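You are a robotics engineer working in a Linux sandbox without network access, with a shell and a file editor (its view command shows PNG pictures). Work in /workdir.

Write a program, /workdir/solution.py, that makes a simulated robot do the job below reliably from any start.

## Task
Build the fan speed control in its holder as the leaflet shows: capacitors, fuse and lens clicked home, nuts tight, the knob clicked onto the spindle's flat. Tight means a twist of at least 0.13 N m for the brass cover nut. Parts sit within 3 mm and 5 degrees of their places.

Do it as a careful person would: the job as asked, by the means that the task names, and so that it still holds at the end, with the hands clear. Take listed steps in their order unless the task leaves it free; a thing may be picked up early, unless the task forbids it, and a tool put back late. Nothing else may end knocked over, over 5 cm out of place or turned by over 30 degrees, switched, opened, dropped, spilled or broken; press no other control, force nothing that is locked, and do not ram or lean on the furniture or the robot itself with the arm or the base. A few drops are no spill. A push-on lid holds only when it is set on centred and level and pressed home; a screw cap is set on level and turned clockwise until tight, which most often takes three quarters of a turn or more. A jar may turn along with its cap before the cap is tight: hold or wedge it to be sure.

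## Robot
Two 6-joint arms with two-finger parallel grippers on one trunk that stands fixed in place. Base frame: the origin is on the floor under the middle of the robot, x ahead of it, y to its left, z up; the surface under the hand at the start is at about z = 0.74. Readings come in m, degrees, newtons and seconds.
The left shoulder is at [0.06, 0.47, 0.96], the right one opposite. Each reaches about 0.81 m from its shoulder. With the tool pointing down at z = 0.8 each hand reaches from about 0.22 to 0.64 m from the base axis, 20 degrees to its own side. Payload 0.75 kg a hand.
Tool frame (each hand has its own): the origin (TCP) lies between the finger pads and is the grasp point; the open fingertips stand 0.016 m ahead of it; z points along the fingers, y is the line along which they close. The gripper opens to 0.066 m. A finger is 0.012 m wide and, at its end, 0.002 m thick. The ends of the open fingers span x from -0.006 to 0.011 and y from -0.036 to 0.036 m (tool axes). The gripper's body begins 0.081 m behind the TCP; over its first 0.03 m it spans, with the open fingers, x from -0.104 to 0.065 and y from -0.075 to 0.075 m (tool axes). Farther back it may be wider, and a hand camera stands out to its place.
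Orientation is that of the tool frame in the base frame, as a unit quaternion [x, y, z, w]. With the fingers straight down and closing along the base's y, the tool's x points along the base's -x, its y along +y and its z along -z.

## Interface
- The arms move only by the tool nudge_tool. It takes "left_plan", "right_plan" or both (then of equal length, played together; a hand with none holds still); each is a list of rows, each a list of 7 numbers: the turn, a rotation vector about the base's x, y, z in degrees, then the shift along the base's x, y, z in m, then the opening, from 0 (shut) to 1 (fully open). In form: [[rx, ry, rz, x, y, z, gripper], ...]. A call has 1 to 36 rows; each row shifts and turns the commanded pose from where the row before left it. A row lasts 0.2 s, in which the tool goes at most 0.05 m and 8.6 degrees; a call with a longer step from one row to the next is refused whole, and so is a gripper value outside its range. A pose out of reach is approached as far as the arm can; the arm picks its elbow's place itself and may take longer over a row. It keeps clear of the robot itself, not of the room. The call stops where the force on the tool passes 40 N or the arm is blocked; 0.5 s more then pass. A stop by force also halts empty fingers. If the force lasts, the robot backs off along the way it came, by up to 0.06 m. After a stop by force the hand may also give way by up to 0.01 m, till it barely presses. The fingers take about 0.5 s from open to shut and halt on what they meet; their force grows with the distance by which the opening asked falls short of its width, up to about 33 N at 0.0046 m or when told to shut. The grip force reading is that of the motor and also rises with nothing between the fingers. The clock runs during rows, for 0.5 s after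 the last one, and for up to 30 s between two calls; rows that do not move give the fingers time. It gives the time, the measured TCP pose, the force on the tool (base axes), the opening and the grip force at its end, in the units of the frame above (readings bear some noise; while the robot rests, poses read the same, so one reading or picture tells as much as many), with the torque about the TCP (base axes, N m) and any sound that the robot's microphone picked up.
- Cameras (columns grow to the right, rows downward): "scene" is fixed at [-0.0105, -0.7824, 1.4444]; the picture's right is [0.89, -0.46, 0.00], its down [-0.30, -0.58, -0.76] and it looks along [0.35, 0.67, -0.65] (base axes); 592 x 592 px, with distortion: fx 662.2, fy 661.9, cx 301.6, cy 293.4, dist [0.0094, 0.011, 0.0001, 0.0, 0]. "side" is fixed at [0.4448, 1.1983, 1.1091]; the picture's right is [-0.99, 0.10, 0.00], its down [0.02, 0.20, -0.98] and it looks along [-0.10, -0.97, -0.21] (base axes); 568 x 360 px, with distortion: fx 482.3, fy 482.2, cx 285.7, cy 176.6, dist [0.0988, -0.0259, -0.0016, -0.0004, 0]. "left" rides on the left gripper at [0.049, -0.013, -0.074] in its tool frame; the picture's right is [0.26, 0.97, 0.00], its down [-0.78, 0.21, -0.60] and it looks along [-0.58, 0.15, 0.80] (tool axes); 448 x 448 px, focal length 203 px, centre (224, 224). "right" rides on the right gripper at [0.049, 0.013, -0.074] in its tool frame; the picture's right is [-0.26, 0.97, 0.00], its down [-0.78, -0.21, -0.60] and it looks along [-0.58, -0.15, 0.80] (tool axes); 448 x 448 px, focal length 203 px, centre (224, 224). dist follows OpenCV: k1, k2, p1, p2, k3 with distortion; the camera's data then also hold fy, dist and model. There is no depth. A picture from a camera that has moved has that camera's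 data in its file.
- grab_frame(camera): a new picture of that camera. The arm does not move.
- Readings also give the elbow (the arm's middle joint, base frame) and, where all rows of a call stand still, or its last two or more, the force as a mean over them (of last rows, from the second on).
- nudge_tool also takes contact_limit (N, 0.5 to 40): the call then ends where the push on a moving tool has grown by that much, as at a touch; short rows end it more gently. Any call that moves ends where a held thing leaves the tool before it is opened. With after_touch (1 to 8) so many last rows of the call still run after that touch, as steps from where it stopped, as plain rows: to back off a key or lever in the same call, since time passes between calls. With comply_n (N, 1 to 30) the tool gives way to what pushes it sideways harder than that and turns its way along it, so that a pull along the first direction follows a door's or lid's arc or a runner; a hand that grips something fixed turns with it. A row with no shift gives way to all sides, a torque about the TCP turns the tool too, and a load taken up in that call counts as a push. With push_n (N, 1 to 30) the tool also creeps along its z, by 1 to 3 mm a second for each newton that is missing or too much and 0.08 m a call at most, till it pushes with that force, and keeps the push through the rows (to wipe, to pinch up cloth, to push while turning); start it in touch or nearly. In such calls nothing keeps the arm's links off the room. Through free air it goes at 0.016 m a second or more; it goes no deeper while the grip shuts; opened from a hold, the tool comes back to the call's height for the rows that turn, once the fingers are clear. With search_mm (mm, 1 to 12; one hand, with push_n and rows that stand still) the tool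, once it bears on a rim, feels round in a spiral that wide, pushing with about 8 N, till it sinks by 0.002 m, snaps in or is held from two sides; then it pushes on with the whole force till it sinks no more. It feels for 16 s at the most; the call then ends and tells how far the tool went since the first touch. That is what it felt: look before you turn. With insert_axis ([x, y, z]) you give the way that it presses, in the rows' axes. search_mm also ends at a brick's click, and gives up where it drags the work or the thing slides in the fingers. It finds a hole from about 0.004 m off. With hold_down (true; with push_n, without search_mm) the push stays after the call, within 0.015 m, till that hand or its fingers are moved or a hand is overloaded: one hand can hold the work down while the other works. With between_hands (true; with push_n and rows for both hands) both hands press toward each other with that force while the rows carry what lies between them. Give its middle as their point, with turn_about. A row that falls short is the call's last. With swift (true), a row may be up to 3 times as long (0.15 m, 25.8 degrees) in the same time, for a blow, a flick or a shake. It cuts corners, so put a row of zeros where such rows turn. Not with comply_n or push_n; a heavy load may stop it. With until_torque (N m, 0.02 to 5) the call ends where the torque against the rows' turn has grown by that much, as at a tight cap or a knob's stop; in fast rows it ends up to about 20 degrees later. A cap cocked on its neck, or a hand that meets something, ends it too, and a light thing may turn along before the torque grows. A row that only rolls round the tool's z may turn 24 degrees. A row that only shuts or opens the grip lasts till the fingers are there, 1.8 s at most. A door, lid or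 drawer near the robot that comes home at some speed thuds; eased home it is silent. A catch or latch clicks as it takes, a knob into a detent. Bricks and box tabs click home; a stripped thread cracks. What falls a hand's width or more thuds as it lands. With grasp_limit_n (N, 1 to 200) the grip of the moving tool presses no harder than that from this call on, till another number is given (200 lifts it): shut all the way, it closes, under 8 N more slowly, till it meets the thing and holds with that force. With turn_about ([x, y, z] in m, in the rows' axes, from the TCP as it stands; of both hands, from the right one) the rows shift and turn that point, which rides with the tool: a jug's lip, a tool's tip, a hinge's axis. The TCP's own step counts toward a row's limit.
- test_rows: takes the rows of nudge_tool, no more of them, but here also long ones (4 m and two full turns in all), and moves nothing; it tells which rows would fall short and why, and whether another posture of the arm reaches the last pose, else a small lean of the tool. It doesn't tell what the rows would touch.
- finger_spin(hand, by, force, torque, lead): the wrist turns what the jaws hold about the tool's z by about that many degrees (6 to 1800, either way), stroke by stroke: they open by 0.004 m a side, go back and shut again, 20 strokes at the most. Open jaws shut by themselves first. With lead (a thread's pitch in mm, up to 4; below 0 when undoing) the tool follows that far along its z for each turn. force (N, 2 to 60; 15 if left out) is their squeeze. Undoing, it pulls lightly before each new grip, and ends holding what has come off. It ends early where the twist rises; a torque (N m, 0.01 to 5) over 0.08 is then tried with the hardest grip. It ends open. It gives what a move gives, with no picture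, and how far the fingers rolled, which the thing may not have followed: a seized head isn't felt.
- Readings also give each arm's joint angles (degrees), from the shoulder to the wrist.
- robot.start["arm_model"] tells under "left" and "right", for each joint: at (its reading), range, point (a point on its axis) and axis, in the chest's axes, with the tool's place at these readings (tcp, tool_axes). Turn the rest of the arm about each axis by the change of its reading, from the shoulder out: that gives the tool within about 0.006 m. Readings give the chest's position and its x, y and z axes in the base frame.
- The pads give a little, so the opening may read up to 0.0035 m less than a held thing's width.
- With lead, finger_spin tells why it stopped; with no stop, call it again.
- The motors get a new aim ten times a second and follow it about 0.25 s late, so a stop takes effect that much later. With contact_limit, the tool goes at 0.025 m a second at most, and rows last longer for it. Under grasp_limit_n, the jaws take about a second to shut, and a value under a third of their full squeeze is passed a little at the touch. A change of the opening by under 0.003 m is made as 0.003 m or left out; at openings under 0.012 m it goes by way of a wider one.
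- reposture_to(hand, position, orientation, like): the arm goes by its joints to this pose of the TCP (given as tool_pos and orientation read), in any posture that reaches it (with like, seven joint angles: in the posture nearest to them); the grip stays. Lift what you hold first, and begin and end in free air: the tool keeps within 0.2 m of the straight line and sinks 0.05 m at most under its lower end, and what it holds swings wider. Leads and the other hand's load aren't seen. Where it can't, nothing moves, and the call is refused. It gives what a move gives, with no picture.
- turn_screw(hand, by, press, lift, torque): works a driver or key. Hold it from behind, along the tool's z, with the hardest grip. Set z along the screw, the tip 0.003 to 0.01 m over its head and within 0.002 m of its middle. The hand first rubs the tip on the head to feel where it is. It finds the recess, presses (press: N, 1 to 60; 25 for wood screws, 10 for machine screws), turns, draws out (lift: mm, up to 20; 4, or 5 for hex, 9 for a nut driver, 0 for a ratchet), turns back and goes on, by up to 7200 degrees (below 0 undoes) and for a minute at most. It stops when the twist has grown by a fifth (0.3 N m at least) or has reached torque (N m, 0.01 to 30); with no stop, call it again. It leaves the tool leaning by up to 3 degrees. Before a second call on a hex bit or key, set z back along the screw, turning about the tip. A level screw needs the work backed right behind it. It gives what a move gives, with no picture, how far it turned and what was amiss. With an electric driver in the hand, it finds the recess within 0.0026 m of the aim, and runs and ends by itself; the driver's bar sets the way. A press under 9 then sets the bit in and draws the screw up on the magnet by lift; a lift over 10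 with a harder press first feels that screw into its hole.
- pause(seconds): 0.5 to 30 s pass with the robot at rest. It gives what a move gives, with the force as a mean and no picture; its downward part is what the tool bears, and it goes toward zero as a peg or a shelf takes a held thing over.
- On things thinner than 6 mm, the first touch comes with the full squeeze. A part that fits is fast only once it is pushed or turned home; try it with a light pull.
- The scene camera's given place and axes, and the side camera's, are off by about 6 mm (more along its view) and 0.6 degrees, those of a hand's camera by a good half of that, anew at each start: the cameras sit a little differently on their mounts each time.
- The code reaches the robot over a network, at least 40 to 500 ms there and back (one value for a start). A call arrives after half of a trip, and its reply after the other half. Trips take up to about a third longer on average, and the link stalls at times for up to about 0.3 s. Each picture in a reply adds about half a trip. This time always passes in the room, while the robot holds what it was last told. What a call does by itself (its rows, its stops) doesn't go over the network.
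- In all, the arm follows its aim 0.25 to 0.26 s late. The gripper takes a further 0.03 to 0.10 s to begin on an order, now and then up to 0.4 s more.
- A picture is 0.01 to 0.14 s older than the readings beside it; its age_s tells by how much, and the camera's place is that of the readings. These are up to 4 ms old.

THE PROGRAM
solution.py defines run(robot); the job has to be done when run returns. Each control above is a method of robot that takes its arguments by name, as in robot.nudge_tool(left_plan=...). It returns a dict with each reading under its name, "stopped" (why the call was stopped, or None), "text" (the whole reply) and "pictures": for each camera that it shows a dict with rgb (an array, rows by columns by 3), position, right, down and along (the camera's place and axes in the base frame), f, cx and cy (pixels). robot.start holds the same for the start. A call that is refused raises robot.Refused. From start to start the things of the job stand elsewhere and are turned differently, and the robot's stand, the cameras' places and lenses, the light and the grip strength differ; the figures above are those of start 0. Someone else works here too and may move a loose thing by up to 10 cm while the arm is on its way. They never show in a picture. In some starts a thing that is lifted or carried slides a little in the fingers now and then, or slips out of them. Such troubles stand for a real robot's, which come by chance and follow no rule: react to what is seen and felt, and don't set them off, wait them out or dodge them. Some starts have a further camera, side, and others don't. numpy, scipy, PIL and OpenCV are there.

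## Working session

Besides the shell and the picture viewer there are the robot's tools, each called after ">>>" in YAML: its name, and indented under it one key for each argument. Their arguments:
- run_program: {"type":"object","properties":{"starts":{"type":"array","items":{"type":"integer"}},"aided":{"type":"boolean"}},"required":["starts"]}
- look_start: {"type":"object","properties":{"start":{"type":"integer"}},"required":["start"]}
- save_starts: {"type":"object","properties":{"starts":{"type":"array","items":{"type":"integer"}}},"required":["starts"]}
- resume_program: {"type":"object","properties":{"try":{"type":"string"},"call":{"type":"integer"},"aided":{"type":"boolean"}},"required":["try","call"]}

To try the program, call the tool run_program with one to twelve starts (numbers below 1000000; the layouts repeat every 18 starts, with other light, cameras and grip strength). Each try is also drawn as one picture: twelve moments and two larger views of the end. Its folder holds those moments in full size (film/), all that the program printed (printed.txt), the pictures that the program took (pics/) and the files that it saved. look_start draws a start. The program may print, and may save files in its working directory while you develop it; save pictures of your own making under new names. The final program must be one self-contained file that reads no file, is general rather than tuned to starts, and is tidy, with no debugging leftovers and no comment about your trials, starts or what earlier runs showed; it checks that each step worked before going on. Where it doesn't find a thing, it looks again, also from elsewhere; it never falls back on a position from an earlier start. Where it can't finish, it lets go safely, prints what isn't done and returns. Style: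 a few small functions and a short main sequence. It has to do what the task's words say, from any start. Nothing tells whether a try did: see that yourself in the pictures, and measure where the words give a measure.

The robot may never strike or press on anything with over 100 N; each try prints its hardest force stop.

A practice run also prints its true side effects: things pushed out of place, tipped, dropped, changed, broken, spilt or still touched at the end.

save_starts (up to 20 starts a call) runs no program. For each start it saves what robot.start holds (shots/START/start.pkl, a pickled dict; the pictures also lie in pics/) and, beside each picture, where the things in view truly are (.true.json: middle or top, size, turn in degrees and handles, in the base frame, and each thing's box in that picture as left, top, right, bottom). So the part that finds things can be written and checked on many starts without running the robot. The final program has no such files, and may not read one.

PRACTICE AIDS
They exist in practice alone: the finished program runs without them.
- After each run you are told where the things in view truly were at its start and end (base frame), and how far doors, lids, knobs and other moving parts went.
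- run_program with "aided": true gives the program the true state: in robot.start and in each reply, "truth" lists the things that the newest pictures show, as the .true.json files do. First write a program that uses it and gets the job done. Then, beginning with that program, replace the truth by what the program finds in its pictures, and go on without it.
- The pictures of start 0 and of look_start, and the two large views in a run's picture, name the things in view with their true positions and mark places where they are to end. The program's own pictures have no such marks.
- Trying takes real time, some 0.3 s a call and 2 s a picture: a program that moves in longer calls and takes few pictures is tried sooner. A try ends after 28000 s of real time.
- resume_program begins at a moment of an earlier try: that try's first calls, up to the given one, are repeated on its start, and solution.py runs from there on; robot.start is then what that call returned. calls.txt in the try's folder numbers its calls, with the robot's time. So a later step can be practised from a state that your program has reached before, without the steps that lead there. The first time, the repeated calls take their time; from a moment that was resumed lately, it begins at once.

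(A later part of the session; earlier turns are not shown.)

```bash
cd /workdir; cat src/parts.py src/arm.py
```

```text
# ---------------------------------------------------------------- the parts, their places and ways to hold them

FINGERTIP = np.array([3.4, 0, 15.5]) * MM
UP, FLAT, DOWN = turn(X, [0, 90, 180])


def pinches(centre, axes, width, depths, cost=0., fitting=True):
    """Grasps that close along the axes round the centre, from all sides: (tool pose, width, cost, good for fitting)."""
    rows = []
    for axis, pitch, flip, depth in product(axes, np.arange(0, 360, 7.5), (0, 180), depths):
        across = np.cross(axis, Z) if abs(axis[2]) < .5 else X
        frame = pose(np.c_[across, axis, np.cross(across, axis)], np.multiply(centre, MM))
        tool = frame @ turn(Y, pitch) @ turn(Z, flip) @ shift(depth * MM * Z - FINGERTIP)
        rows.append((tool, width * MM, cost + .1 * (depths[-1] - depth), fitting))
    return rows


def level_axes(angles):
    return [turn(Z, angle)[:3, 0] for angle in angles]


class Part:
    """place: its pose on the base. twins: how many turns about z look alike. entry: mm above its place at which it
    first meets the rest. slack: mm above its place at which it may be let go. clicks: whether it must click home.
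    wiggle: degrees by which to feel for its key, for each mm of feeling sideways. stops: in which of its ways to rest it may be put down.
    lines: thin features that tell how it is turned."""

    def __init__(self, name, solids, place, twins, rests, grasps, entry, slack=2.5, clicks=False, wiggle=0, stops=(0,), lines=()):
        self.name, self.shape, self.place, self.clicks = name, Shape(solids), place, clicks
        self.entry, self.slack, self.wiggle, self.round = entry * MM, slack * MM, wiggle, twins > 2
        self.twins, self.rests, self.all_grasps = turn(Z, np.arange(twins) * 360 / twins), rests, grasps
        self.paint, self.stops, self.lines = solids[0].paint, [rests[k] for k in stops], np.array(lines) * MM
        if self.round and len(solids) == 1:
            self.twins = np.r_[self.twins, self.twins @ shift(2 * self.shape.middle) @ DOWN]
        self.pointed = len(lines) == 1
        self.look_alikes = turn(Z, np.arange(0, 360, 15)) if self.pointed else self.twins

    @cached_property
    def grasps(self):
        """Tool poses, widths, costs and fitness for fitting of the grasps in which only the pads touch the part."""
        tools, widths, costs, fitting = (np.array(column) for column in zip(*self.all_grasps))
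        gap = np.concatenate([self.hand_gaps(tools[k:k + 96], widths[k:k + 96]) for k in range(0, len(tools), 96)]) / MM
        free = gap > 1.5
        return tools[free], widths[free], (costs + 1.2 * (2.8 - gap).clip(0))[free], fitting[free]

    def hand_gaps(self, tools, widths):
        """How near the hand comes to the part in each grasp, with its fingers opened a little."""
        points = apply(inverse(tools), np.r_[self.shape.skin_points, self.shape.corners])
        gaps = [HAND_BODY.distance(points).min(1) - 2.5 * MM]
        for finger, side in zip(FINGERS, (-1, 1)):
            opened = side * (widths[:, None, None] / 2 + 3 * MM) * Y
            gaps += [finger.distance(points - opened, 3 * MM).min(1),
                     self.shape.distance(apply(tools, finger.corners + opened), 3 * MM).min(1)]
        return np.min(gaps, 0)

    def resting(self, rest, position):
        """Its pose when it rests in this way with its middle above the position."""
        centred = rest @ shift(-self.shape.middle)
        return shift(position - apply(centred, self.shape.corners)[:, 2].min() * Z) @ centred


def at(x, y, z, yaw=0):
    return shift(np.array([x, y, z]) * MM) @ turn(Z, yaw)


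def plug_body(paint, width, depth, height, span):
    return [block((-width / 2, width / 2), (-depth / 2, depth / 2), (0, height), paint)] + [
        lathe([(.95, 0), (.95, -5), (.5, -6)], STEEL, (x, 0), 8) for x in (-span / 2, span / 2)]


def pin_lines(span):
    return [((x, 0, -1.8), (x, 0, -5.2)) for x in (-span / 2, span / 2)]


def capacitor(colour, paint, width, depth, height, span, x):
    low, high, depths = (0, 0, 7.5), (0, 0, height - 6), (0, 2)
    grasps = pinches(low, [X], width, depths) + pinches(high, [X], width, depths, .7)
    grasps += pinches(low, [Y], depth, (0, 2, 4.5), -.3) + pinches(high, [Y], depth, (0, 2, 4.5))
    grasps += sum((pinches((off, 0, height / 2), [Z], height, depths, .7, False) for off in (-4, -2, 0, 2, 4)), [])
    return Part(f'{colour} capacitor', plug_body(paint, width, depth, height, span), at(x, 42, 7, 90), 2,
                [FLAT, turn(Y, 90), DOWN], grasps, 6, clicks=True, stops=(0, 1), lines=pin_lines(span))


def fuse():
    solids = plug_body(WHITE, 33.7, 12.4, 8.8, 22) + [block((-12.8, 12.8), (-3.8, 3.8), (8.8, 20.9), WHITE)]
    grasps = pinches((0, 0, 5), [X], 33.7, (0, 2)) + pinches((0, 0, 15.5), [X], 25.6, (0, 2), .8)
    grasps += pinches((0, 0, 15.5), [Y], 7.6, (0, 2, 4)) + pinches((0, 0, 10), [Z], 20.9, (0, 2), .7, False)
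    return Part('fuse', solids, at(0, 71, 7), 2, [FLAT, turn(Y, 90), DOWN], grasps, 6, clicks=True, lines=pin_lines(22))


def disc():
    top = (8.3, 8.43)
    solids = [rod(28.1, (0, 8.4), WHITE, sides=40), rod(6.5, top, BARE), rod(2.4, top, BARE, (-19, 0), 12)]
    solids += [rod(3.64, (8.3, 8.7), BRASS, 19 * axis[:2], 16) for axis in level_axes(range(-80, 81, 40))]
    return Part('contact disc', solids, at(0, -38, 0), 1, [UP], pinches((0, 0, 5), level_axes(range(0, 180, 10)), 56.2, (0, 2)), 10, wiggle=2)


def spindle():
    solids = [rod(7.9, (8.7, 15.9), BLACK), rod(2.9, (0, 8.7), STEEL, sides=16), rod(2.9, (15.9, 58.5), STEEL, sides=16),
              block((7.4, 22.5), (-3.1, 3.1), (10, 11), BRASS)]
    axes = level_axes(range(0, 180, 15))
    return Part('spindle', solids, at(0, -38, 1.3), 1, [UP] + [turn(X, 96) @ turn(Z, roll) for roll in (-10, 190)],
                pinches((0, 0, 28), axes, 5.8, (2, 7)), 8.7, stops=(1, 2))


def spring():
    return Part('spring', [rod(6.2, (0, 15.6), STEEL)], at(0, -38, 17.2), 24, [UP, FLAT],
                pinches((0, 0, 8.5), [X], 12.6, (2, 4.5)) + pinches((0, 0, 7.8), [Z], 15.6, (2, 4.5), .5, False), 42.6, 20)


def cover():
    solids = [block((-55, 55), (-85, 85), (0, 37.8), CREAM, 3), rod(26.8, (37.8, 45.8), CREAM, (0, -38), 40),
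              rod(3.3, (45.7, 45.83), BARE, (0, -38), 16),
              lathe([(4.1, 37.8), (4.1, 44.3), (2.8, 46.3)], CREAM, (16, 52), 16)]
    solids += [rod(2.8, (37.7, 37.83), BARE, (x, 8), 16) for x in (-44, 44)]
    grasps = sum((pinches((0, -38, height), level_axes([90 + off]), 53.6, [1], abs(off) / 30 + (height - 41) / 4)
                  for off in range(-30, 31, 10) for height in (41.5, 42.5, 43.5, 44.5)), [])
    return Part('cover', solids, at(0, 0, 0), 1, [UP], grasps, 24)


def nut(name, x):
    solids = [lathe([(8, 11.6), (8.8, 12.6), (8.8, 23), (8, 24)], BRASS), rod(5.45, (0, 11.6), BRASS),
              rod(2.8, (-.03, .1), BARE, sides=12)]
    grasps = pinches((0, 0, 18), [X], 17.6, (2, 4.5, 7)) + pinches((0, 0, 12), [Z], 24, (2, 4.5), .5, False)
    return Part(name, solids, at(x, 8, 37.8), 24, [FLAT, DOWN, UP], grasps, 12.7, 7)


def lens():
    solids = [lathe([(7.9, 0), (7.9, 10.1), (5.1, 13.7)], RED), rod(4, (-.03, .1), BARE, sides=12)]
    return Part('lens', solids, at(16, 52, 37.8), 24, [UP, FLAT, DOWN],
                pinches((0, 0, 6.5), [X], 15.8, (0, 2, 4.5)), 8.5, clicks=True)


def knob():
    solids = [lathe([(15.7, 0), (15.7, 15), (13.7, 17.7)], BLACK, sides=32), block((3, 13.7), (-1.3, 1.3), (17.6, 17.9), WHITE)]
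    grasps = pinches((0, 0, 8), level_axes(range(0, 180, 10)), 31.4, (2, 5))
    return Part('knob', solids, at(0, -38, 47), 1, [UP], grasps, 13, clicks=True, wiggle=3.5, lines=[((4.5, 0, 17.9), (12, 0, 17.9))])


PLUGS = [capacitor('blue', BLUE, 33.6, 13.5, 23.7, 24, 28.5), capacitor('yellow', YELLOW, 29.8, 11.4, 20.9, 20, 0),
         capacitor('red', RED, 25.7, 10.4, 17.7, 16, -28.5), fuse()]
NUTS = [nut('near nut', -44), nut('far nut', 44)]
PARTS = [*PLUGS, disc(), spindle(), spring(), cover(), *NUTS, lens(), knob()]


# ---------------------------------------------------------------- one arm: readings, calibration and moves

FULL_WIDTH = .0659
# Degrees by which a joint's command must lead it: against sag, and against friction in the way it moves.
SAG, SAG_PER_LOAD = np.array([0, -.14, 0, 0, .05, 0]), np.array([0, -.135, -.165, -.9, -.85, 0])
FRICTION, FRICTION_PER_LOAD = np.array([.26, .09, .05, .25, .2, .4]), np.array([0, .087, .12, 0, 0, 0])
USUAL_LAG = np.array([.3, .25, .35, .6, .5, .9])
COMPLIANCE = np.array([1.3, .22, .25, .6, .6, 4.])  # degrees for each N m
# Likely size of each calibration term: joint offsets, shoulder shift, camera shift and camera turn.
CALIBRATION_SPREAD = np.r_[1, 1, 1, 3.5, 3, 3, [8 * MM] * 3, [.6 * MM] * 3, [.004] * 3]


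class Setback(Exception):
    """A step did not work."""


class Arm:
    def __init__(self, robot, side):
        self.robot, self.side, self.sign = robot, side, 1 if side == 'left' else -1
        self.shoulder = np.add(robot.start['arm_model'][side]['point'][1], robot.start['chest position'])
        self.calibration, self.sightings = np.zeros(15), []
        self.opening, self.load, self.table_colour, self.heard = FULL_WIDTH, None, None, ''
        self.read(robot.start)
        self.aim, self.ways = self.q, np.ones(6)
        self.mount = inverse(self.reported) @ camera_pose(robot.start['pictures'][side])

    def read(self, reply):
        """Take in a reply; the joint angles are sharpened by the finer readings of the tool's pose."""
        get = lambda name: np.array(reply[f'{self.side}_{name}'], float)
        self.reported = pose(Rotation.from_quat(get('orientation')).as_matrix(), get('tool_pos'))
        q = get('joint angles')[[0, 1, 3, 4, 5, 6]] * [-self.sign, 1, 1, -self.sign, 1, -self.sign]
        weight = np.repeat([1 / (.06 * MM), 1 / .0008], 3)
        slope = np.radians(jacobian(self.shoulder, q)) * weight[:, None]
        miss = step_between(chain(self.shoulder, q)[6], self.reported) * weight
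        self.q = q + np.linalg.solve(slope.T @ slope + np.eye(6) / .04 ** 2, slope.T @ miss)
        self.width, self.force, self.torque = float(get('gripper_width')), get('force'), get('torque')
        self.heard += reply.get('heard', '')
        self.trouble = reply['stopped'] or next((key for key in reply if 'out of reach' in key or 'leant on' in key), None)

    def frames(self, q, calibration=None):
        terms = self.calibration if calibration is None else calibration
        return chain(self.shoulder + terms[6:9], q + terms[:6])

    @property
    def tool(self):
        return self.frames(self.q)[6]

    def camera(self, q, calibration=None):
        terms = self.calibration if calibration is None else calibration
        return self.frames(q, terms)[6] @ nudged(self.mount, terms[9:])

    def joints(self, T):
        return joints_for(self.shoulder + self.calibration[6:9], T) - self.calibration[:6]

    @property
    def clicked(self):
        """Whether something has snapped home since the last grasp."""
        return 'snap' in self.heard

    @property
    def load_swings(self):
        """Whether the load is large enough to turn in the fingers by its own weight."""
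        return self.load is not None and self.load[0].radii.max() > .06

    def levelled(self, path):
        """The path with the load kept as level as the joints allow."""
        tools = self.frames(path)[6]
        ups = (tools @ self.load[1])[:, :3, 2]
        ramp = np.linspace(0, 8, len(path))[:, None]
        upright = Rotation.from_rotvec(np.cross(ups, Z) * np.minimum(ramp, ramp[::-1]).clip(0, 1)).as_matrix()
        return self.joints(pose(upright @ tools[:, :3, :3], tools[:, :3, 3])).clip(JOINT_LOW, JOINT_HIGH)

    def recalibrate(self, base, base_spread):
        """Fit the calibration to all sightings of the base; gives the base's pose, corrected within its spread."""
        q, seen, trust = (np.array(part) for part in zip(*self.sightings))
        roots = np.swapaxes(np.linalg.cholesky(trust), 1, 2)
        placed = lambda scaled: base @ shift(np.r_[scaled[15:17], 0] * base_spread) @ turn(Z, scaled[17] * base_spread * 300)

        def misses(scaled):
            steps = step_between(placed(scaled), self.camera(q, scaled[:15] * CALIBRATION_SPREAD) @ seen)
            errors = (roots @ steps[..., None])[..., 0]
            return np.r_[(errors / (1 + (errors ** 2).sum(1, keepdims=True) / 25) ** .25).ravel(), scaled]

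        best = least_squares(misses, np.r_[self.calibration / CALIBRATION_SPREAD, 0, 0, 0]).x
        self.calibration = best[:15] * CALIBRATION_SPREAD
        return placed(best)

    def look(self):
        reply = self.robot.grab_frame(camera=self.side)
        self.heard += reply.get('heard', '')
        fingers = fingers_at(self.tool, self.width, FINGER_MASKS)
        view = View(reply['pictures'][self.side], self.camera(self.q), fingers, self.table_colour)
        self.table_colour = view.table_colour
        return view

    def lead(self, q, ways):
        """How far the command must lead the joints at q while they move in the given ways."""
        load = gravity_load(self.shoulder, q)
        return SAG + SAG_PER_LOAD * load + ways * (FRICTION + FRICTION_PER_LOAD * np.abs(load))

    def command(self, aims, **options):
        """Send the joint commands as rows of tool steps."""
        aims = cut_into_rows(self.shoulder, self.aim, cut_into_rows(self.shoulder, self.aim, np.clip(aims, *JOINT_STOPS)))
        for first in range(0, len(aims), 36):
            batch = np.array([self.aim, *aims[first:first + 36]])
            poses = chain(self.shoulder, batch)[6]
            steps = step_between(poses[:-1], poses[1:])
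            rows = np.c_[np.degrees(steps[:, 3:]), steps[:, :3], np.full(len(steps), self.opening / FULL_WIDTH)]
            self.read(self.robot.nudge_tool(**{f'{self.side}_plan': rows.tolist()}, **options))
            self.aim = batch[-1]
            if self.trouble:
                self.aim = self.q
                raise Setback(f'the {self.side} arm met with trouble: {self.trouble}')

    def follow(self, path, speed=1., free=True, **options):
        """Pass through the joint angles of the path, slowing toward its end. The robot's own idea of the commanded
        pose drifts under load, so an unusual lag of a free hand at the end is put down to that."""
        points = np.array([self.q, *path])
        lengths = np.r_[0, np.cumsum(row_lengths(self.shoulder, points))] / speed
        count = int(lengths[-1] * 1.3 + 2)
        shares = np.sin(np.linspace(0, np.pi / 2, count + 1)[1:] * .8) / np.sin(np.pi * .4)
        rows = np.array([np.interp(shares * lengths[-1], lengths + np.arange(len(points)) * 1e-9, joint)
                         for joint in points.T]).T
        rows[-1], ways, turning_point = points[-1], [], self.q
        for q in rows:
            moved = np.abs(q - turning_point) > .04
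            self.ways = np.where(moved, np.sign(q - turning_point), self.ways)
            turning_point = np.where(moved, q, turning_point)
            ways.append(self.ways)
        aims = rows + self.lead(rows, np.array(ways))
        self.command([*aims, aims[-1]], **options)
        if free:
            lag = rows[-1] - self.q
            self.aim = self.aim - lag + lag.clip(-USUAL_LAG, USUAL_LAG)

    def line_to(self, T):
        """Joint angles along the straight way from here to the tool pose T."""
        start, step = self.tool, step_between(self.tool, T)
        count = int(max(np.linalg.norm(step[:3]) / (8 * MM), np.linalg.norm(step[3:]) / .08)) + 1
        return self.joints(np.array([nudged(start, step * (k + 1) / count) for k in range(count)]))

    def glide(self, T, speed=.3):
        self.follow(self.line_to(T), speed)

    def slope(self, point):
        """Shift of a point of the tool, and its turn, for each radian of each joint."""
        slope = jacobian(self.shoulder, self.q + self.calibration[:6])
        slope[:3] -= cross_matrix(self.tool[:3, :3] @ point) @ slope[3:]
        return slope

    def grip(self, width, **options):
        self.opening = np.clip(width, 0, FULL_WIDTH)
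        self.command([self.aim] * 3, **options)

    def twist(self, doubtful):
        """The torque about the vertical; from several readings if the first one is over the doubtful value."""
        twists = [self.torque[2]]
        for _ in range(2 * (twists[0] > doubtful)):
            self.read(self.robot.pause(seconds=.5))
            twists.append(self.torque[2])
        return np.mean(twists)


class Stroke:
    """A short way straight down to a tool pose. Gone again it ends much alike, despite the joints' friction,
    so the aim can be corrected by what a point of the tool missed."""

    LENGTH = 11 * MM

    def __init__(self, arm, T, point):
        self.arm, self.point, self.end = arm, point, shift(3.5 * MM * Z) @ T
        self.q, self.depth = arm.joints(self.end), None
        line = self.offsets([-self.LENGTH])[0]
        self.out = np.copysign(np.maximum(np.abs(line), [0, 0, 0, .7, .7, 0]), line)
        self.out[np.abs(self.out) < .25] = 0
        arm.follow([*arm.line_to(shift(self.LENGTH * Z) @ self.end)[:-1], self.q + self.out], .3)

    def offsets(self, depths):
        return self.arm.joints(shift(-np.outer(depths, Z)) @ self.end) - self.arm.joints(self.end)

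    def aims(self, offsets, way):
        self.arm.ways = np.where(self.out, way * np.sign(self.out), self.arm.ways)
        return self.q + offsets + self.arm.lead(self.q, self.arm.ways)

    def go(self, depth=0., force=0.):
        """Draw back, unless already there, and come in; then on by the depth, and press with the force."""
        rows = []
        if self.depth is not None:
            rows += list(self.aims(self.offsets(np.arange(self.depth, 0, -3 * MM)), 1)) if self.depth else []
            rows += list(self.aims(np.outer([.3, .7, 1, 1], self.out), 1))
        rows += list(self.aims(np.outer([.75, .52, .33, .18, .07, 0], self.out), -1))
        self.depth = 0.
        self.press(depth, force, rows)

    def press(self, depth, force, rows=()):
        """From where the last stroke ended go on to this depth, and bring the downward force to this one."""
        push = -COMPLIANCE * force * self.arm.slope(self.point)[2]
        if rows:
            rows = [*rows, *self.aims(self.offsets(np.linspace(0, depth, int(depth / MM) + 2)[1:]), -1)]
            rows += list(rows[-1] + np.outer([.3, .6, 1], push)) if force else []
        else:
            rows = list(np.linspace(self.arm.aim, self.aims(self.offsets([depth]), -1)[0] + push, 6)[1:])
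        self.depth = depth
        self.arm.command(rows + rows[-1:] * 2)

    def miss(self, T):
        return step_between(self.arm.tool @ shift(self.point), T @ shift(self.point))

    def correct(self, step):
        """Move the aim by this step; joints that take no part in the stroke move only if they must."""
        weight = np.repeat([1 / (.15 * MM), 1 / .01], 3)
        slope, cost = np.radians(self.arm.slope(self.point)) * weight[:, None], np.where(self.out, .3, 4.)
        for _ in range(2):
            move = np.linalg.solve(slope.T @ slope + np.diag(cost ** 2), slope.T @ (step * weight))
            stuck = (self.out == 0) & (np.abs(move) < .2)
            cost[stuck] = 1e3
        self.arm.ways = np.where((self.out == 0) & ~stuck, np.sign(move), self.arm.ways)
        self.q = self.q + move

    def reach(self, T, within, tries=5):
        """Repeat the stroke till the point ends within so many mm of where the pose T has it."""
        for k in range(tries):
            self.go()
            miss = self.miss(T)
            report('stroke', mmdeg(miss))
            near = np.linalg.norm(miss[:3] / within) < MM and np.linalg.norm(miss[3:]) < .025
            self.correct(miss * (.4 if near else .7 if k else .95))
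            if near:
                break


def row_lengths(shoulder, points):
    """How many rows at full speed each step between the joint angles takes."""
    poses = chain(shoulder, points)[6]
    steps = step_between(poses[:-1], poses[1:])
    return np.max([np.linalg.norm(steps[:, :3], axis=1) / .04, np.linalg.norm(steps[:, 3:], axis=1) / .13,
                   np.abs(np.diff(points, axis=0)).max(1) / 9], axis=0)


def cut_into_rows(shoulder, start, aims):
    points = np.array([start, *aims])
    counts = (row_lengths(shoulder, points) / 1.05).astype(int) + 1
    return np.concatenate([np.linspace(a, b, n + 1)[1:] for a, b, n in zip(points, points[1:], counts)])


def camera_pose(picture):
    left, _, right = np.linalg.svd(np.transpose([picture[axis] for axis in ('right', 'down', 'along')]))
    return pose(left @ right, picture['position'])
```

```bash
cd /workdir; cat src/room.py src/setup.py src/plan.py
```

```text
# ---------------------------------------------------------------- what stands where, and ways round it

TABLE_Z, BASE_Z, TRAY_Z = .74, .7595, .752
FINGER_SKINS = [np.r_[Shape(finger.solids[:1]).skin(3.5), Shape(finger.solids[1:]).skin(8)] for finger in FINGERS]
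BODY_SKIN = HAND_BODY.skin(13)
UNEXPLORED = Shape([block((0, 1000), (-1000, 1000), (0, 75), TABLE, 500)])
WALL = Shape([block((121, 300), (-900, 900), (0, 900), BACKDROP, 500)])


class Room:
    def __init__(self, robot):
        self.arms = [Arm(robot, 'right'), Arm(robot, 'left')]
        self.things, self.inland = {'stand': (STAND, np.eye(4))}, None
        self.fitted, self.screwed, self.failed_grasps = set(), set(), {part.name: [] for part in PARTS}

    def pose_of(self, name):
        return self.things[name][1]

    @contextmanager
    def careful(self):
        """Keep well above the table while it isn't known what stands on it."""
        self.things['unexplored'] = (UNEXPLORED, shift(TABLE_Z * Z))
        try:
            yield
        finally:
            del self.things['unexplored']

    @contextmanager
    def trying(self, part, grasp):
        """Remember the grasp if what is done with it fails."""
        try:
            yield
        except Setback:
            self.failed_grasps[part.name].append(grasp)
            raise

    def prepare(self, views, *left_out):
        """Tell the views which things they should show, except those left out."""
        for view in views:
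            things = [thing for name, thing in self.things.items() if name not in left_out + ('unexplored',)]
            view.expect(things, BACKDROP if 'table' in self.things else TABLE)
        return views

    def clearance(self, arm, q, width, load=None, ignore=(), far=.025):
        """Least distance, up to far, from the hand, its forearm and its load to all else, for each set of joints."""
        frames = arm.frames(np.atleast_2d(q))
        skins = [skin + side * width / 2 * Y for skin, side in zip(FINGER_SKINS, (-1, 1))] + [BODY_SKIN]
        local = np.concatenate(skins + ([apply(load[1], load[0].skin_points)] if load else []))
        forearm = apply(frames[2], np.outer([.15, .2, .25, .3], Z))
        points = np.concatenate([apply(frames[6], local), forearm], 1).reshape(-1, 3)
        slack = np.tile(np.r_[np.interp(-local[:, 2], [.02, .08], [0, 3 * MM]), [.035] * 4], len(forearm))
        distance, floor = np.minimum(points[:, 2] - TABLE_Z - slack, far), points[:, 2] - slack - far
        for name, (shape, T) in self.things.items():
            if name not in ignore and name != 'table':
                corners = apply(T, shape.corners)
                near = np.flatnonzero(floor < corners[:, 2].max())
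                for k, (low, high) in enumerate(zip(corners.min(0)[:2], corners.max(0))):
                    near = near[np.abs(points[near, k] - (low + high) / 2) < (high - low) / 2 + slack[near] + far]
                gaps = shape.distance(apply(inverse(T), points[near]), slack[near] + far) - slack[near]
                distance[near] = np.minimum(distance[near], gaps)
        return distance.reshape(len(forearm), -1).min(1)

    def route(self, arm, goal, ignore=()):
        """Joint angles that lead to the goal clear of everything, or None."""
        check = lambda q: self.clearance(arm, q, arm.opening if arm.load is None else arm.width, arm.load, ignore)
        ends = np.array([arm.q, goal])
        if (goal != goal.clip(*JOINT_STOPS)).any():
            return None
        end_room, end_points = check(ends), arm.frames(ends)[6][:, :3, 3]
        lifts = sorted(product((0, 7, 15, 28, 45), repeat=2), key=sum)
        for lift, tuck in [(lift, tuck) for tuck in (0, .5, 1) for lift in lifts]:
            vias = ends - np.outer(lift, np.eye(6)[1])
            vias[:, 1:3] += tuck * ([-15, 115] - vias[:, 1:3])
            corners = np.array([ends[0], *vias, ends[1]])
            path = np.concatenate([np.linspace(a, b, int(n * 4) + 2)[1:] for a, b, n in
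                                   zip(corners, corners[1:], row_lengths(arm.shoulder, corners))])
            if arm.load_swings:
                path = arm.levelled(path)
                if np.abs(np.diff(path, axis=0)).max() > 15:
                    continue
            away = np.linalg.norm(arm.frames(path)[6][:, None, :3, 3] - end_points, axis=2)
            needed = np.minimum((end_room - 2 * MM + .2 * away).min(1), 14 * MM)
            if (check(path[::4]) >= needed[::4]).all() and (check(path) >= needed).all():
                return path
        return None

    def travel(self, arm, goal, ignore=()):
        path = self.route(arm, goal, ignore)
        if path is None:
            raise Setback(f'no free way for the {arm.side} arm')
        arm.follow(path, 1. if arm.load is None else .45 if arm.load_swings else .7)

    def park(self, arm):
        self.travel(arm, arm.joints(hand_pose([.26, .42 * arm.sign, 1.02], -15 * arm.sign)))

    def take_turn(self, arm):
        """Clear the other arm out of the way."""
        other = self.arms[arm is self.arms[0]]
        if other.tool[1, 3] * other.sign < .38 or other.tool[2, 3] < .98:
            self.park(other)


def strain(q):
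    """How near joint angles come to their limits; infinite beyond them."""
    margin = np.minimum(q - JOINT_LOW, JOINT_HIGH - q)
    return np.where(margin.min(-1) > 0, np.exp(-margin.clip(0) / 10).sum(-1), np.inf)


# ---------------------------------------------------------------- getting to know the hands and the table

CHART_STEP = 3 * MM
CHART = np.stack(np.meshgrid(np.arange(.12, .9, CHART_STEP), np.arange(-.75, .75, CHART_STEP), indexing='ij'), -1)


def chart(views, paints, height):
    """Maps from above of how much the plane at this height looks like each paint, and of where it was seen."""
    points = np.dstack([CHART, np.full(CHART.shape[:2], height)])
    total = 0
    for view in views:
        pixels = view.project(points)
        layers = np.dstack([sample(view.likeness(paint), pixels) for paint in paints] + [np.ones(pixels.shape[:2])])
        weight = (.3 / np.linalg.norm(points - view.camera[:3, 3], axis=2)) ** 3 * view.inside(pixels)
        total = total + layers * (sample(view.unexplained(paints[0]), pixels) * weight)[..., None]
    return np.float32(total / np.maximum(total[..., -1:], .4))


def spot(views, shape, paints, height, yaws, where=1):
    """The level pose at which the shape's top view best matches the charts, and the share of it that does."""
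    maps = chart(views, paints, height) * np.atleast_3d(where)
    half = int(np.linalg.norm((shape.high - shape.low)[:2]) / 2 / CHART_STEP) + 6
    grid = np.dstack([*np.mgrid[-half:half + 1, -half:half + 1] * CHART_STEP, np.full((2 * half + 1,) * 2, -50.)])
    middle = shift(shape.middle * [1, 1, 0])
    top = cast([(shape, inverse(middle))], 50 * Z, unit(grid.reshape(-1, 3)))[1].reshape(grid.shape[:2])
    masks = np.float32([top == paint for paint in paints])
    stamps = np.dstack([mask - (cv2.dilate(mask, np.ones((9, 9))) - mask) * .7 for mask in masks])
    maps = np.pad(np.float32(maps[..., :-1] - .15 * maps[..., -1:]), ((half, half), (half, half), (0, 0)))
    best = (-np.inf,)
    for yaw in yaws:
        turned = cv2.warpAffine(stamps, cv2.getRotationMatrix2D((half, half), float(yaw), 1), top.shape)
        scores = cv2.matchTemplate(maps, turned, cv2.TM_CCORR)
        best = max(best, (scores.max(), yaw, np.unravel_index(scores.argmax(), scores.shape)))
    return shift(np.r_[CHART[best[2]], height]) @ turn(Z, best[1]) @ inverse(middle), best[0] / masks.sum()


def find_mount(arm, views):
    """Fit the camera's place on the hand to the fingers' edges in (view, opening) pairs."""
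    tool, eye = arm.tool, (arm.tool @ arm.mount)[:3, :3]
    blades = []
    for view, width in views:
        view.camera, view.hiders = tool @ arm.mount, []
        blades.append(Shape([Solid(finger.solids[0].corners / MM + side * width / 2 / MM * Y, FINGER)
                             for finger, side in zip(FINGERS, (-1, 1))]))
    fits = [refine([view for view, _ in views], blades, shift(depth * MM * eye[:, 2]) @ tool, spread(8, .25),
                   (16, 11, 7, 4, 3, 2, 1.5), tool) for depth in (-8, 0, 8)]
    best = max(fits, key=lambda fit: fit.share)
    arm.mount = inverse(best.pose) @ tool @ arm.mount
    return best.share


def sight_base(room, arm, base_spread, yaws):
    """Look at the base and, if it shows well, improve the arm's calibration with it."""
    view = arm.look()
    guess, match = spot([view], FIXTURE, (BROWN, BOARD, WOOD), BASE_Z, yaws)
    T, information, share, _ = refine([view], FIXTURE, guess, spread(15, 4), (12, 9, 6, 4, 3, 2, 1.5, 1.5))
    report('sight', arm.side, match, share, view=view, T=T)
    if match < .2 or share < .4:
        return False
    trust = np.linalg.inv(np.linalg.inv(information + spread(15, 4)) + np.linalg.inv(spread(.4, .15)))
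    arm.sightings.append((arm.q, inverse(view.camera) @ T, trust))
    base = arm.recalibrate(room.pose_of('base') if 'base' in room.things else guess, base_spread)
    room.things['base'] = (FIXTURE, base)
    return True


def lookouts(arm, target, distance, headings, tilts, flips, row=-.45):
    """Tool poses from which the camera has the target at this distance, in the free part of its picture."""
    heading, tilt, flip = np.array(list(product(headings, tilts, flips)), float).T
    return hand_pose(target, heading, tilt, flip) @ shift(-apply(arm.mount, distance * unit(np.array([0, row, 1]))))


def first_look(room, arm):
    """Find the base and the camera's place on the hand, from well above the table."""
    for x, y, tilt in ((.3, .02, 15), (.38, .02, 25), (.28, .15, 5), (.33, -.1, 20), (.4, .2, 20)):
        room.travel(arm, arm.joints(hand_pose([x, y * arm.sign, 1.], 0, tilt)))
        if not arm.sightings:
            views = []
            for width in (.03, FULL_WIDTH):
                arm.grip(width)
                views.append((arm.look(), arm.width))
            share = find_mount(arm, views)
            for view, _ in views: report('mount', arm.side, share, step_between(MOUNT0[arm.side], arm.mount) * 1e3, view=view, mount=MOUNT0[arm.side])
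        if sight_base(room, arm, .05 if arm is room.arms[0] else 0, range(-180, 180, 6)):
            return
    raise Setback('the base is not to be seen')


def calibrate(room, arm):
    """Look at the base from postures that differ as much as they can."""
    base = room.pose_of('base')
    yaw = np.degrees(np.arctan2(base[1, 0], base[0, 0]))
    poses = np.concatenate([lookouts(arm, base[:3, 3], distance, range(-90, 91, 15), (10, 25, 40, 55), (0, 180), -.55)
                            for distance in (.2, .25)])
    q = arm.joints(poses)
    q = q[(strain(q) < .6) & (poses[:, 2, 3] > .85)]
    q = q[room.clearance(arm, q, FULL_WIDTH) > 18 * MM]
    tour = [arm.q]
    for _ in range(8):
        gaps = np.linalg.norm((q[:, None] - tour) * [2, 1, 1, 1, 1.5, .4], axis=2).min(1)
        tour.append(q[gaps.argmax()])
    for goal in sorted(tour[1:], key=lambda q: abs(q[5] - arm.q[5])):
        room.travel(arm, goal)
        sight_base(room, arm, .05 if arm is room.arms[0] else 0, yaw + np.arange(-8, 9, 4))


def look_at(room, arm, target, distance, unlike=(), row=-.45):
    """A picture of the target from as straight above as the arm can, or from a new side; None if out of reach."""
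    poses = lookouts(arm, target, distance, range(-180, 180, 15), range(0, 56, 9), (0, 180), row)
    q = arm.joints(poses)
    sights = unit(target - (poses @ arm.mount)[:, :3, 3])
    cost = strain(q) + 2 * (1 + sights[:, 2]) + np.abs(q - arm.q).max(1) / 250
    for view in unlike:
        cost += 3 * np.exp(-(np.linalg.norm(sights - unit(target - view.camera[:3, 3]), axis=1) / .45) ** 2)
    for k in np.argsort(cost)[:60]:
        if np.isfinite(cost[k]) and room.clearance(arm, q[k], arm.opening, arm.load)[0] > 10 * MM:
            room.take_turn(arm)
            if room.route(arm, q[k]) is not None:
                room.travel(arm, q[k])
                return arm.look()
    return None


def survey(room, arm):
    """Pictures of the arm's half of the table."""
    views = []
    for k, across in enumerate((.02, .17, .32, .47)):
        for ahead in (-.11, .05)[::(-1) ** k]:
            view = look_at(room, arm, room.pose_of('base')[:3, 3] + [ahead, across * arm.sign, 0], .22)
            views += [view] if view else []
    return views


def get_to_know(room):
    """Calibrate both arms on the base, and find the furniture and the parts."""
    views = []
    with room.careful():
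        for arm in room.arms:
            room.take_turn(arm)
            first_look(room, arm)
            room.things['leaflet'] = (ANY_LEAFLET, room.pose_of('base') @ shift([.08, 0, TABLE_Z - BASE_Z]))
            calibrate(room, arm)
            report('calibration', arm.side, len(arm.sightings), arm.calibration * np.r_[[1] * 6, [1e3] * 6, [57] * 3], cal=arm.calibration, mount=arm.mount, base=room.pose_of('base'))
            views += survey(room, arm)
    del room.things['leaflet']
    map_furniture(room, views)
    for part in sorted(PARTS, key=lambda part: -np.prod(np.sort(np.ptp(part.shape.solids[0].corners, axis=0))[1:])):
        find_among(room, views, part)
    for view in views: report('survey', view=view)
    return True


# ---------------------------------------------------------------- choosing grasps, and stops on the table between them

HAND_HULL = Solid(np.r_[FINGERS[0].corners, FINGERS[1].corners, HAND_BODY.corners] / MM, FINGER, 999).corners
BACK_OFF, COST_PER_CARRY = 45 * MM, 1.5
# Turns of a plug, with their costs, that bring the wrist of a slanting hand nearer to its shoulder.
SKEWS = [(np.eye(4), 0)] + [(turn(unit(np.array(axis)), angle), (angle / 2) ** 1.6) for angle in (2, 4)
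                            for axis in ((1, 0, 1), (-1, 0, -1), (0, -1, 1), (0, -1, -1))]
Carry = namedtuple('Carry', 'arm grasp width opening pick target last')


def lift_for(part):
    return max(35 * MM, part.entry + 12 * MM)


def stops_for(room, part, now, rests):
    """Poses on the table with room round them: near where the part is now, and near the base on both sides."""
    spots = np.dstack([CHART, np.full(CHART.shape[:2], TABLE_Z)])
    gaps = np.min([shape.distance(apply(inverse(T), spots + 6 * MM * Z)).clip(None, .03)
                   for name, (shape, T) in room.things.items() if name not in (part.name, 'table')], 0).astype(np.float32)
    wishes = [apply(now, part.shape.middle)]
    wishes += [apply(room.pose_of('base'), np.array([-.115, y, 0])) for y in (0, -.05, .05, -.12, .12, -.22, .22)]
    distances = np.linalg.norm(CHART - np.array(wishes)[:, None, None, :2], axis=-1) + 9 * (room.inland < 35 * MM)
    stops, half = [], int(np.linalg.norm(part.shape.high - part.shape.middle) / CHART_STEP) + 1
    for rest in rests:
        for yaw in range(0, 1 if part.round and abs(rest[2, 2]) > .99 else 360, 15):
            T, footprint = part.resting(turn(Z, yaw) @ rest, 0 * Z), np.zeros((2 * half + 1,) * 2, np.uint8)
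            corners = np.int32(apply(T, part.shape.corners)[:, 1::-1] / CHART_STEP + half + .5)
            free = cv2.erode(gaps, cv2.fillConvexPoly(footprint, cv2.convexHull(corners), 1))
            costs = (distances - free + 9 * (free < 7 * MM)).reshape(len(wishes), -1)
            stops += [shift(spots.reshape(-1, 3)[k]) @ T for k in set(costs.argmin(1)[costs.min(1) < 1])]
    return stops


def reach_costs(arm, part, stands, last=False):
    """Rough cost of each twin and grasp for the part at each of the poses, seeing only the table and the joints.
    At the last pose the camera should look steeply down, and the shoulder needs some way left to press with."""
    grasps, widths, _, fitting = part.grasps
    twins = stands[:, None] @ part.twins
    ups = np.einsum('sti,gij->stgj', twins[..., 2, :], grasps).astype(np.float32)
    costs = np.full(ups.shape[:-1], np.inf, np.float32)
    index = np.nonzero((ups[..., 2] < -.45) & (np.abs(ups[..., 1]) < .6))
    up = ups[index]
    lowest = (up[:, :3] @ np.float32(HAND_HULL.T)).min(1) + up[:, 3] - np.abs(up[:, 1]) * widths[index[2]] / 2
    index = tuple(k[lowest > TABLE_Z + .5 * MM] for k in index)
    tools = twins[index[:2]] @ grasps[index[2]]
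    q, slant = arm.joints(tools), 1 + tools[:, 2, :3] @ arm.mount[:3, 2]
    costs[index] = strain(q) + 2 * np.abs(tools[:, 2, 1]) + (slant + part.clicks * (q[:, 1] - 64).clip(0) / 2 if last else .3 * slant)
    return np.where(fitting | (not last), costs, np.inf)


def room_cost(room, arm, part, tool, width, last=False):
    """Cost of the lack of room for coming to this tool pose and rising from it, and the opening to come with."""
    rise, spares = (part.entry + 12 * MM, [(5, 0)]) if last else (lift_for(part), [(7, .4), (13, .1), (20, 0)])
    q = arm.joints(np.array([tool @ shift(-share * BACK_OFF * Z) for share in (0, .2, .5, 1)]
                            + [shift(share * rise * Z) @ tool for share in (.3, .6, 1)]))
    if not np.isfinite(strain(q)).all() or np.abs(q - q[0]).max() > 45:
        return np.inf, width
    options = [(np.inf, width)]
    for spare, cost in spares:
        opening = min(width + spare * MM, FULL_WIDTH)
        for count in (1, len(q)):
            gap = room.clearance(arm, q[:count], opening, ignore=[part.name], far=8 * MM).min()
            if gap < .3 * MM:
                return min(options)
        options.append((cost + 1.5 * np.exp(-gap / (1.5 * MM)), opening))
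    return min(options)


def cheapest_chain(costs, grasp_costs, count):
    """The cheapest carries, as (arm, grasp, from, to), from the first pose to one beyond the count; and their cost."""
    value, choices = np.where(np.arange(costs.shape[1]) < count, np.inf, 0).astype(np.float32), []
    for _ in range(4):
        onward = costs + value[:, None]
        total = costs + (onward.min(1) + grasp_costs + COST_PER_CARRY)[:, None]
        choices.append((onward, total))
        value = np.minimum(value, total.min((0, 2)))
        if np.isfinite(value[0]) and len(choices) > 1:
            break
    chain, here = [], 0
    while np.isfinite(value[0]) and here < count:
        onward, total = choices.pop()
        arm, grasp = np.unravel_index(total[:, here].argmin(), total[:, here].shape)
        chain.append((arm, grasp, here, onward[arm, :, grasp].argmin()))
        here = chain[-1][3]
    return chain, value[0]


def grasp_costs_for(room, part):
    """What speaks against each grasp itself; those like one that has failed cost more."""
    grasps, _, costs, _ = part.grasps
    for failed in room.failed_grasps[part.name]:
        costs = costs + 1.2 * np.exp(-(turn_apart(part.twins, inverse(failed), inverse(grasps)) / 30) ** 2)
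    return costs


def plan_carries(room, part, stands, goal):
    """The first carry of the cheapest chain over these poses to the goal that has room everywhere, and the chain's
    cost. A plug straightens itself in its sockets, so it may come a little askew for the sake of reach."""
    (grasps, widths, _, _), grasp_costs = part.grasps, grasp_costs_for(room, part)
    skews, skew_costs = (np.array(column) for column in zip(*(SKEWS if part in PLUGS else SKEWS[:1])))
    goals, count = shift(goal[:3, 3]) @ skews @ pose(goal[:3, :3]), len(stands)
    costs = np.array([np.r_[reach_costs(arm, part, stands), reach_costs(arm, part, goals, True)] for arm in room.arms])
    costs[:, count:] += skew_costs[:, None, None]
    stands = np.r_[stands, goals]
    useful = np.flatnonzero((np.isfinite(costs).any(2).sum(1) > 1).any(0))
    costs, checked = costs[..., useful], {}
    least = costs.min(2)
    while len(useful):
        chain, total = cheapest_chain(least, np.float32(grasp_costs[useful]), count)
        if not chain:
            break
        ends = [(a, s, costs[a, s, :, g].argmin(), g) for a, g, *pair in chain for s in pair]
        if all(end in checked for end in ends):
            (a, g, _, target), (tool, opening) = chain[0], checked[ends[0]]
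            return Carry(room.arms[a], grasps[useful[g]], widths[useful[g]], opening, tool,
                         stands[target] @ part.twins[ends[1][2]], target >= count), total
        for a, s, t, g in [end for end in (ends[0], *ends[::-1]) if end not in checked][:1]:
            tool = stands[s] @ part.twins[t] @ grasps[useful[g]]
            cost, opening = room_cost(room, room.arms[a], part, tool, widths[useful[g]], s >= count)
            checked[a, s, t, g] = tool, opening
            costs[a, s, t, g] += cost
            least[a, s, g] = costs[a, s, :, g].min()
    return None, np.inf


def next_carry(room, part, goal):
    """Take the part straight to its goal if that is easy, else by way of the table; None if neither will do."""
    now = room.pose_of(part.name)
    carry, cost = plan_carries(room, part, now[None], goal)
    if cost < 2 * COST_PER_CARRY + 1.5:
        return carry
    stops = [stop for stop in stops_for(room, part, now, part.stops)
             if np.linalg.norm(stop[:3, 3] - now[:3, 3]) > .02 or turn_apart(part.twins, now, stop) > 10]
    return plan_carries(room, part, np.array([now, *stops]), goal)[0]


def any_carry(room, part):
    """Any way to lift the part, or None. The fingers may come askew, as they turn the part when they shut."""
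    now, yaws = room.pose_of(part.name), np.array([0, 12, -12, 24, -24])
    middle, (grasps, widths) = shift(apply(now, part.shape.middle)), part.grasps[:2]
    stands = middle @ turn(Z, yaws) @ inverse(middle) @ now
    costs = np.array([reach_costs(arm, part, stands) for arm in room.arms])
    costs += grasp_costs_for(room, part) + np.abs(yaws)[:, None, None] / 10
    for a, s, t, g in np.argwhere(np.isfinite(costs))[np.argsort(costs[np.isfinite(costs)])]:
        tool = stands[s] @ part.twins[t] @ grasps[g]
        cost, opening = room_cost(room, room.arms[a], part, tool, widths[g] + abs(yaws[s]) / 6 * MM)
        if np.isfinite(cost):
            return Carry(room.arms[a], grasps[g], widths[g], opening, tool, None, False)
    return None


def free_stop(room, arm, part):
    """A pose on the table, or just over it, at which the arm can let go of the part as it holds it."""
    now = arm.tool @ arm.load[1]
    options = []
    for rests, extra in ((part.stops + part.rests[1:], 0), ([pose(now[:3, :3])], 3)):
        targets = (np.array(stops_for(room, part, now, rests))[:, None] @ part.twins).reshape(-1, 4, 4)
        tools = targets @ inverse(arm.load[1])
        lowest = (tools[:, 2, :3] @ HAND_HULL.T).min(1) + tools[:, 2, 3] - np.abs(tools[:, 2, 1]) * (arm.width / 2 + 4 * MM)
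        drops = (TABLE_Z + MM - lowest).clip(0)
        costs = extra + strain(arm.joints(tools)) + 400 * drops + np.linalg.norm(step_between(arm.tool, tools), axis=1) / 3
        options += [(cost, shift(drop * Z) @ target) for cost, drop, target in zip(costs, drops, targets) if cost < 12]
    for _, target in sorted(options, key=lambda option: option[0]):
        tool = target @ inverse(arm.load[1])
        if (np.isfinite(room_cost(room, arm, part, tool, arm.width)[0])
                and room.route(arm, arm.joints(shift(25 * MM * Z) @ tool)) is not None):
            return target
    raise Setback(f'there is no room to set the {part.name} down')
```

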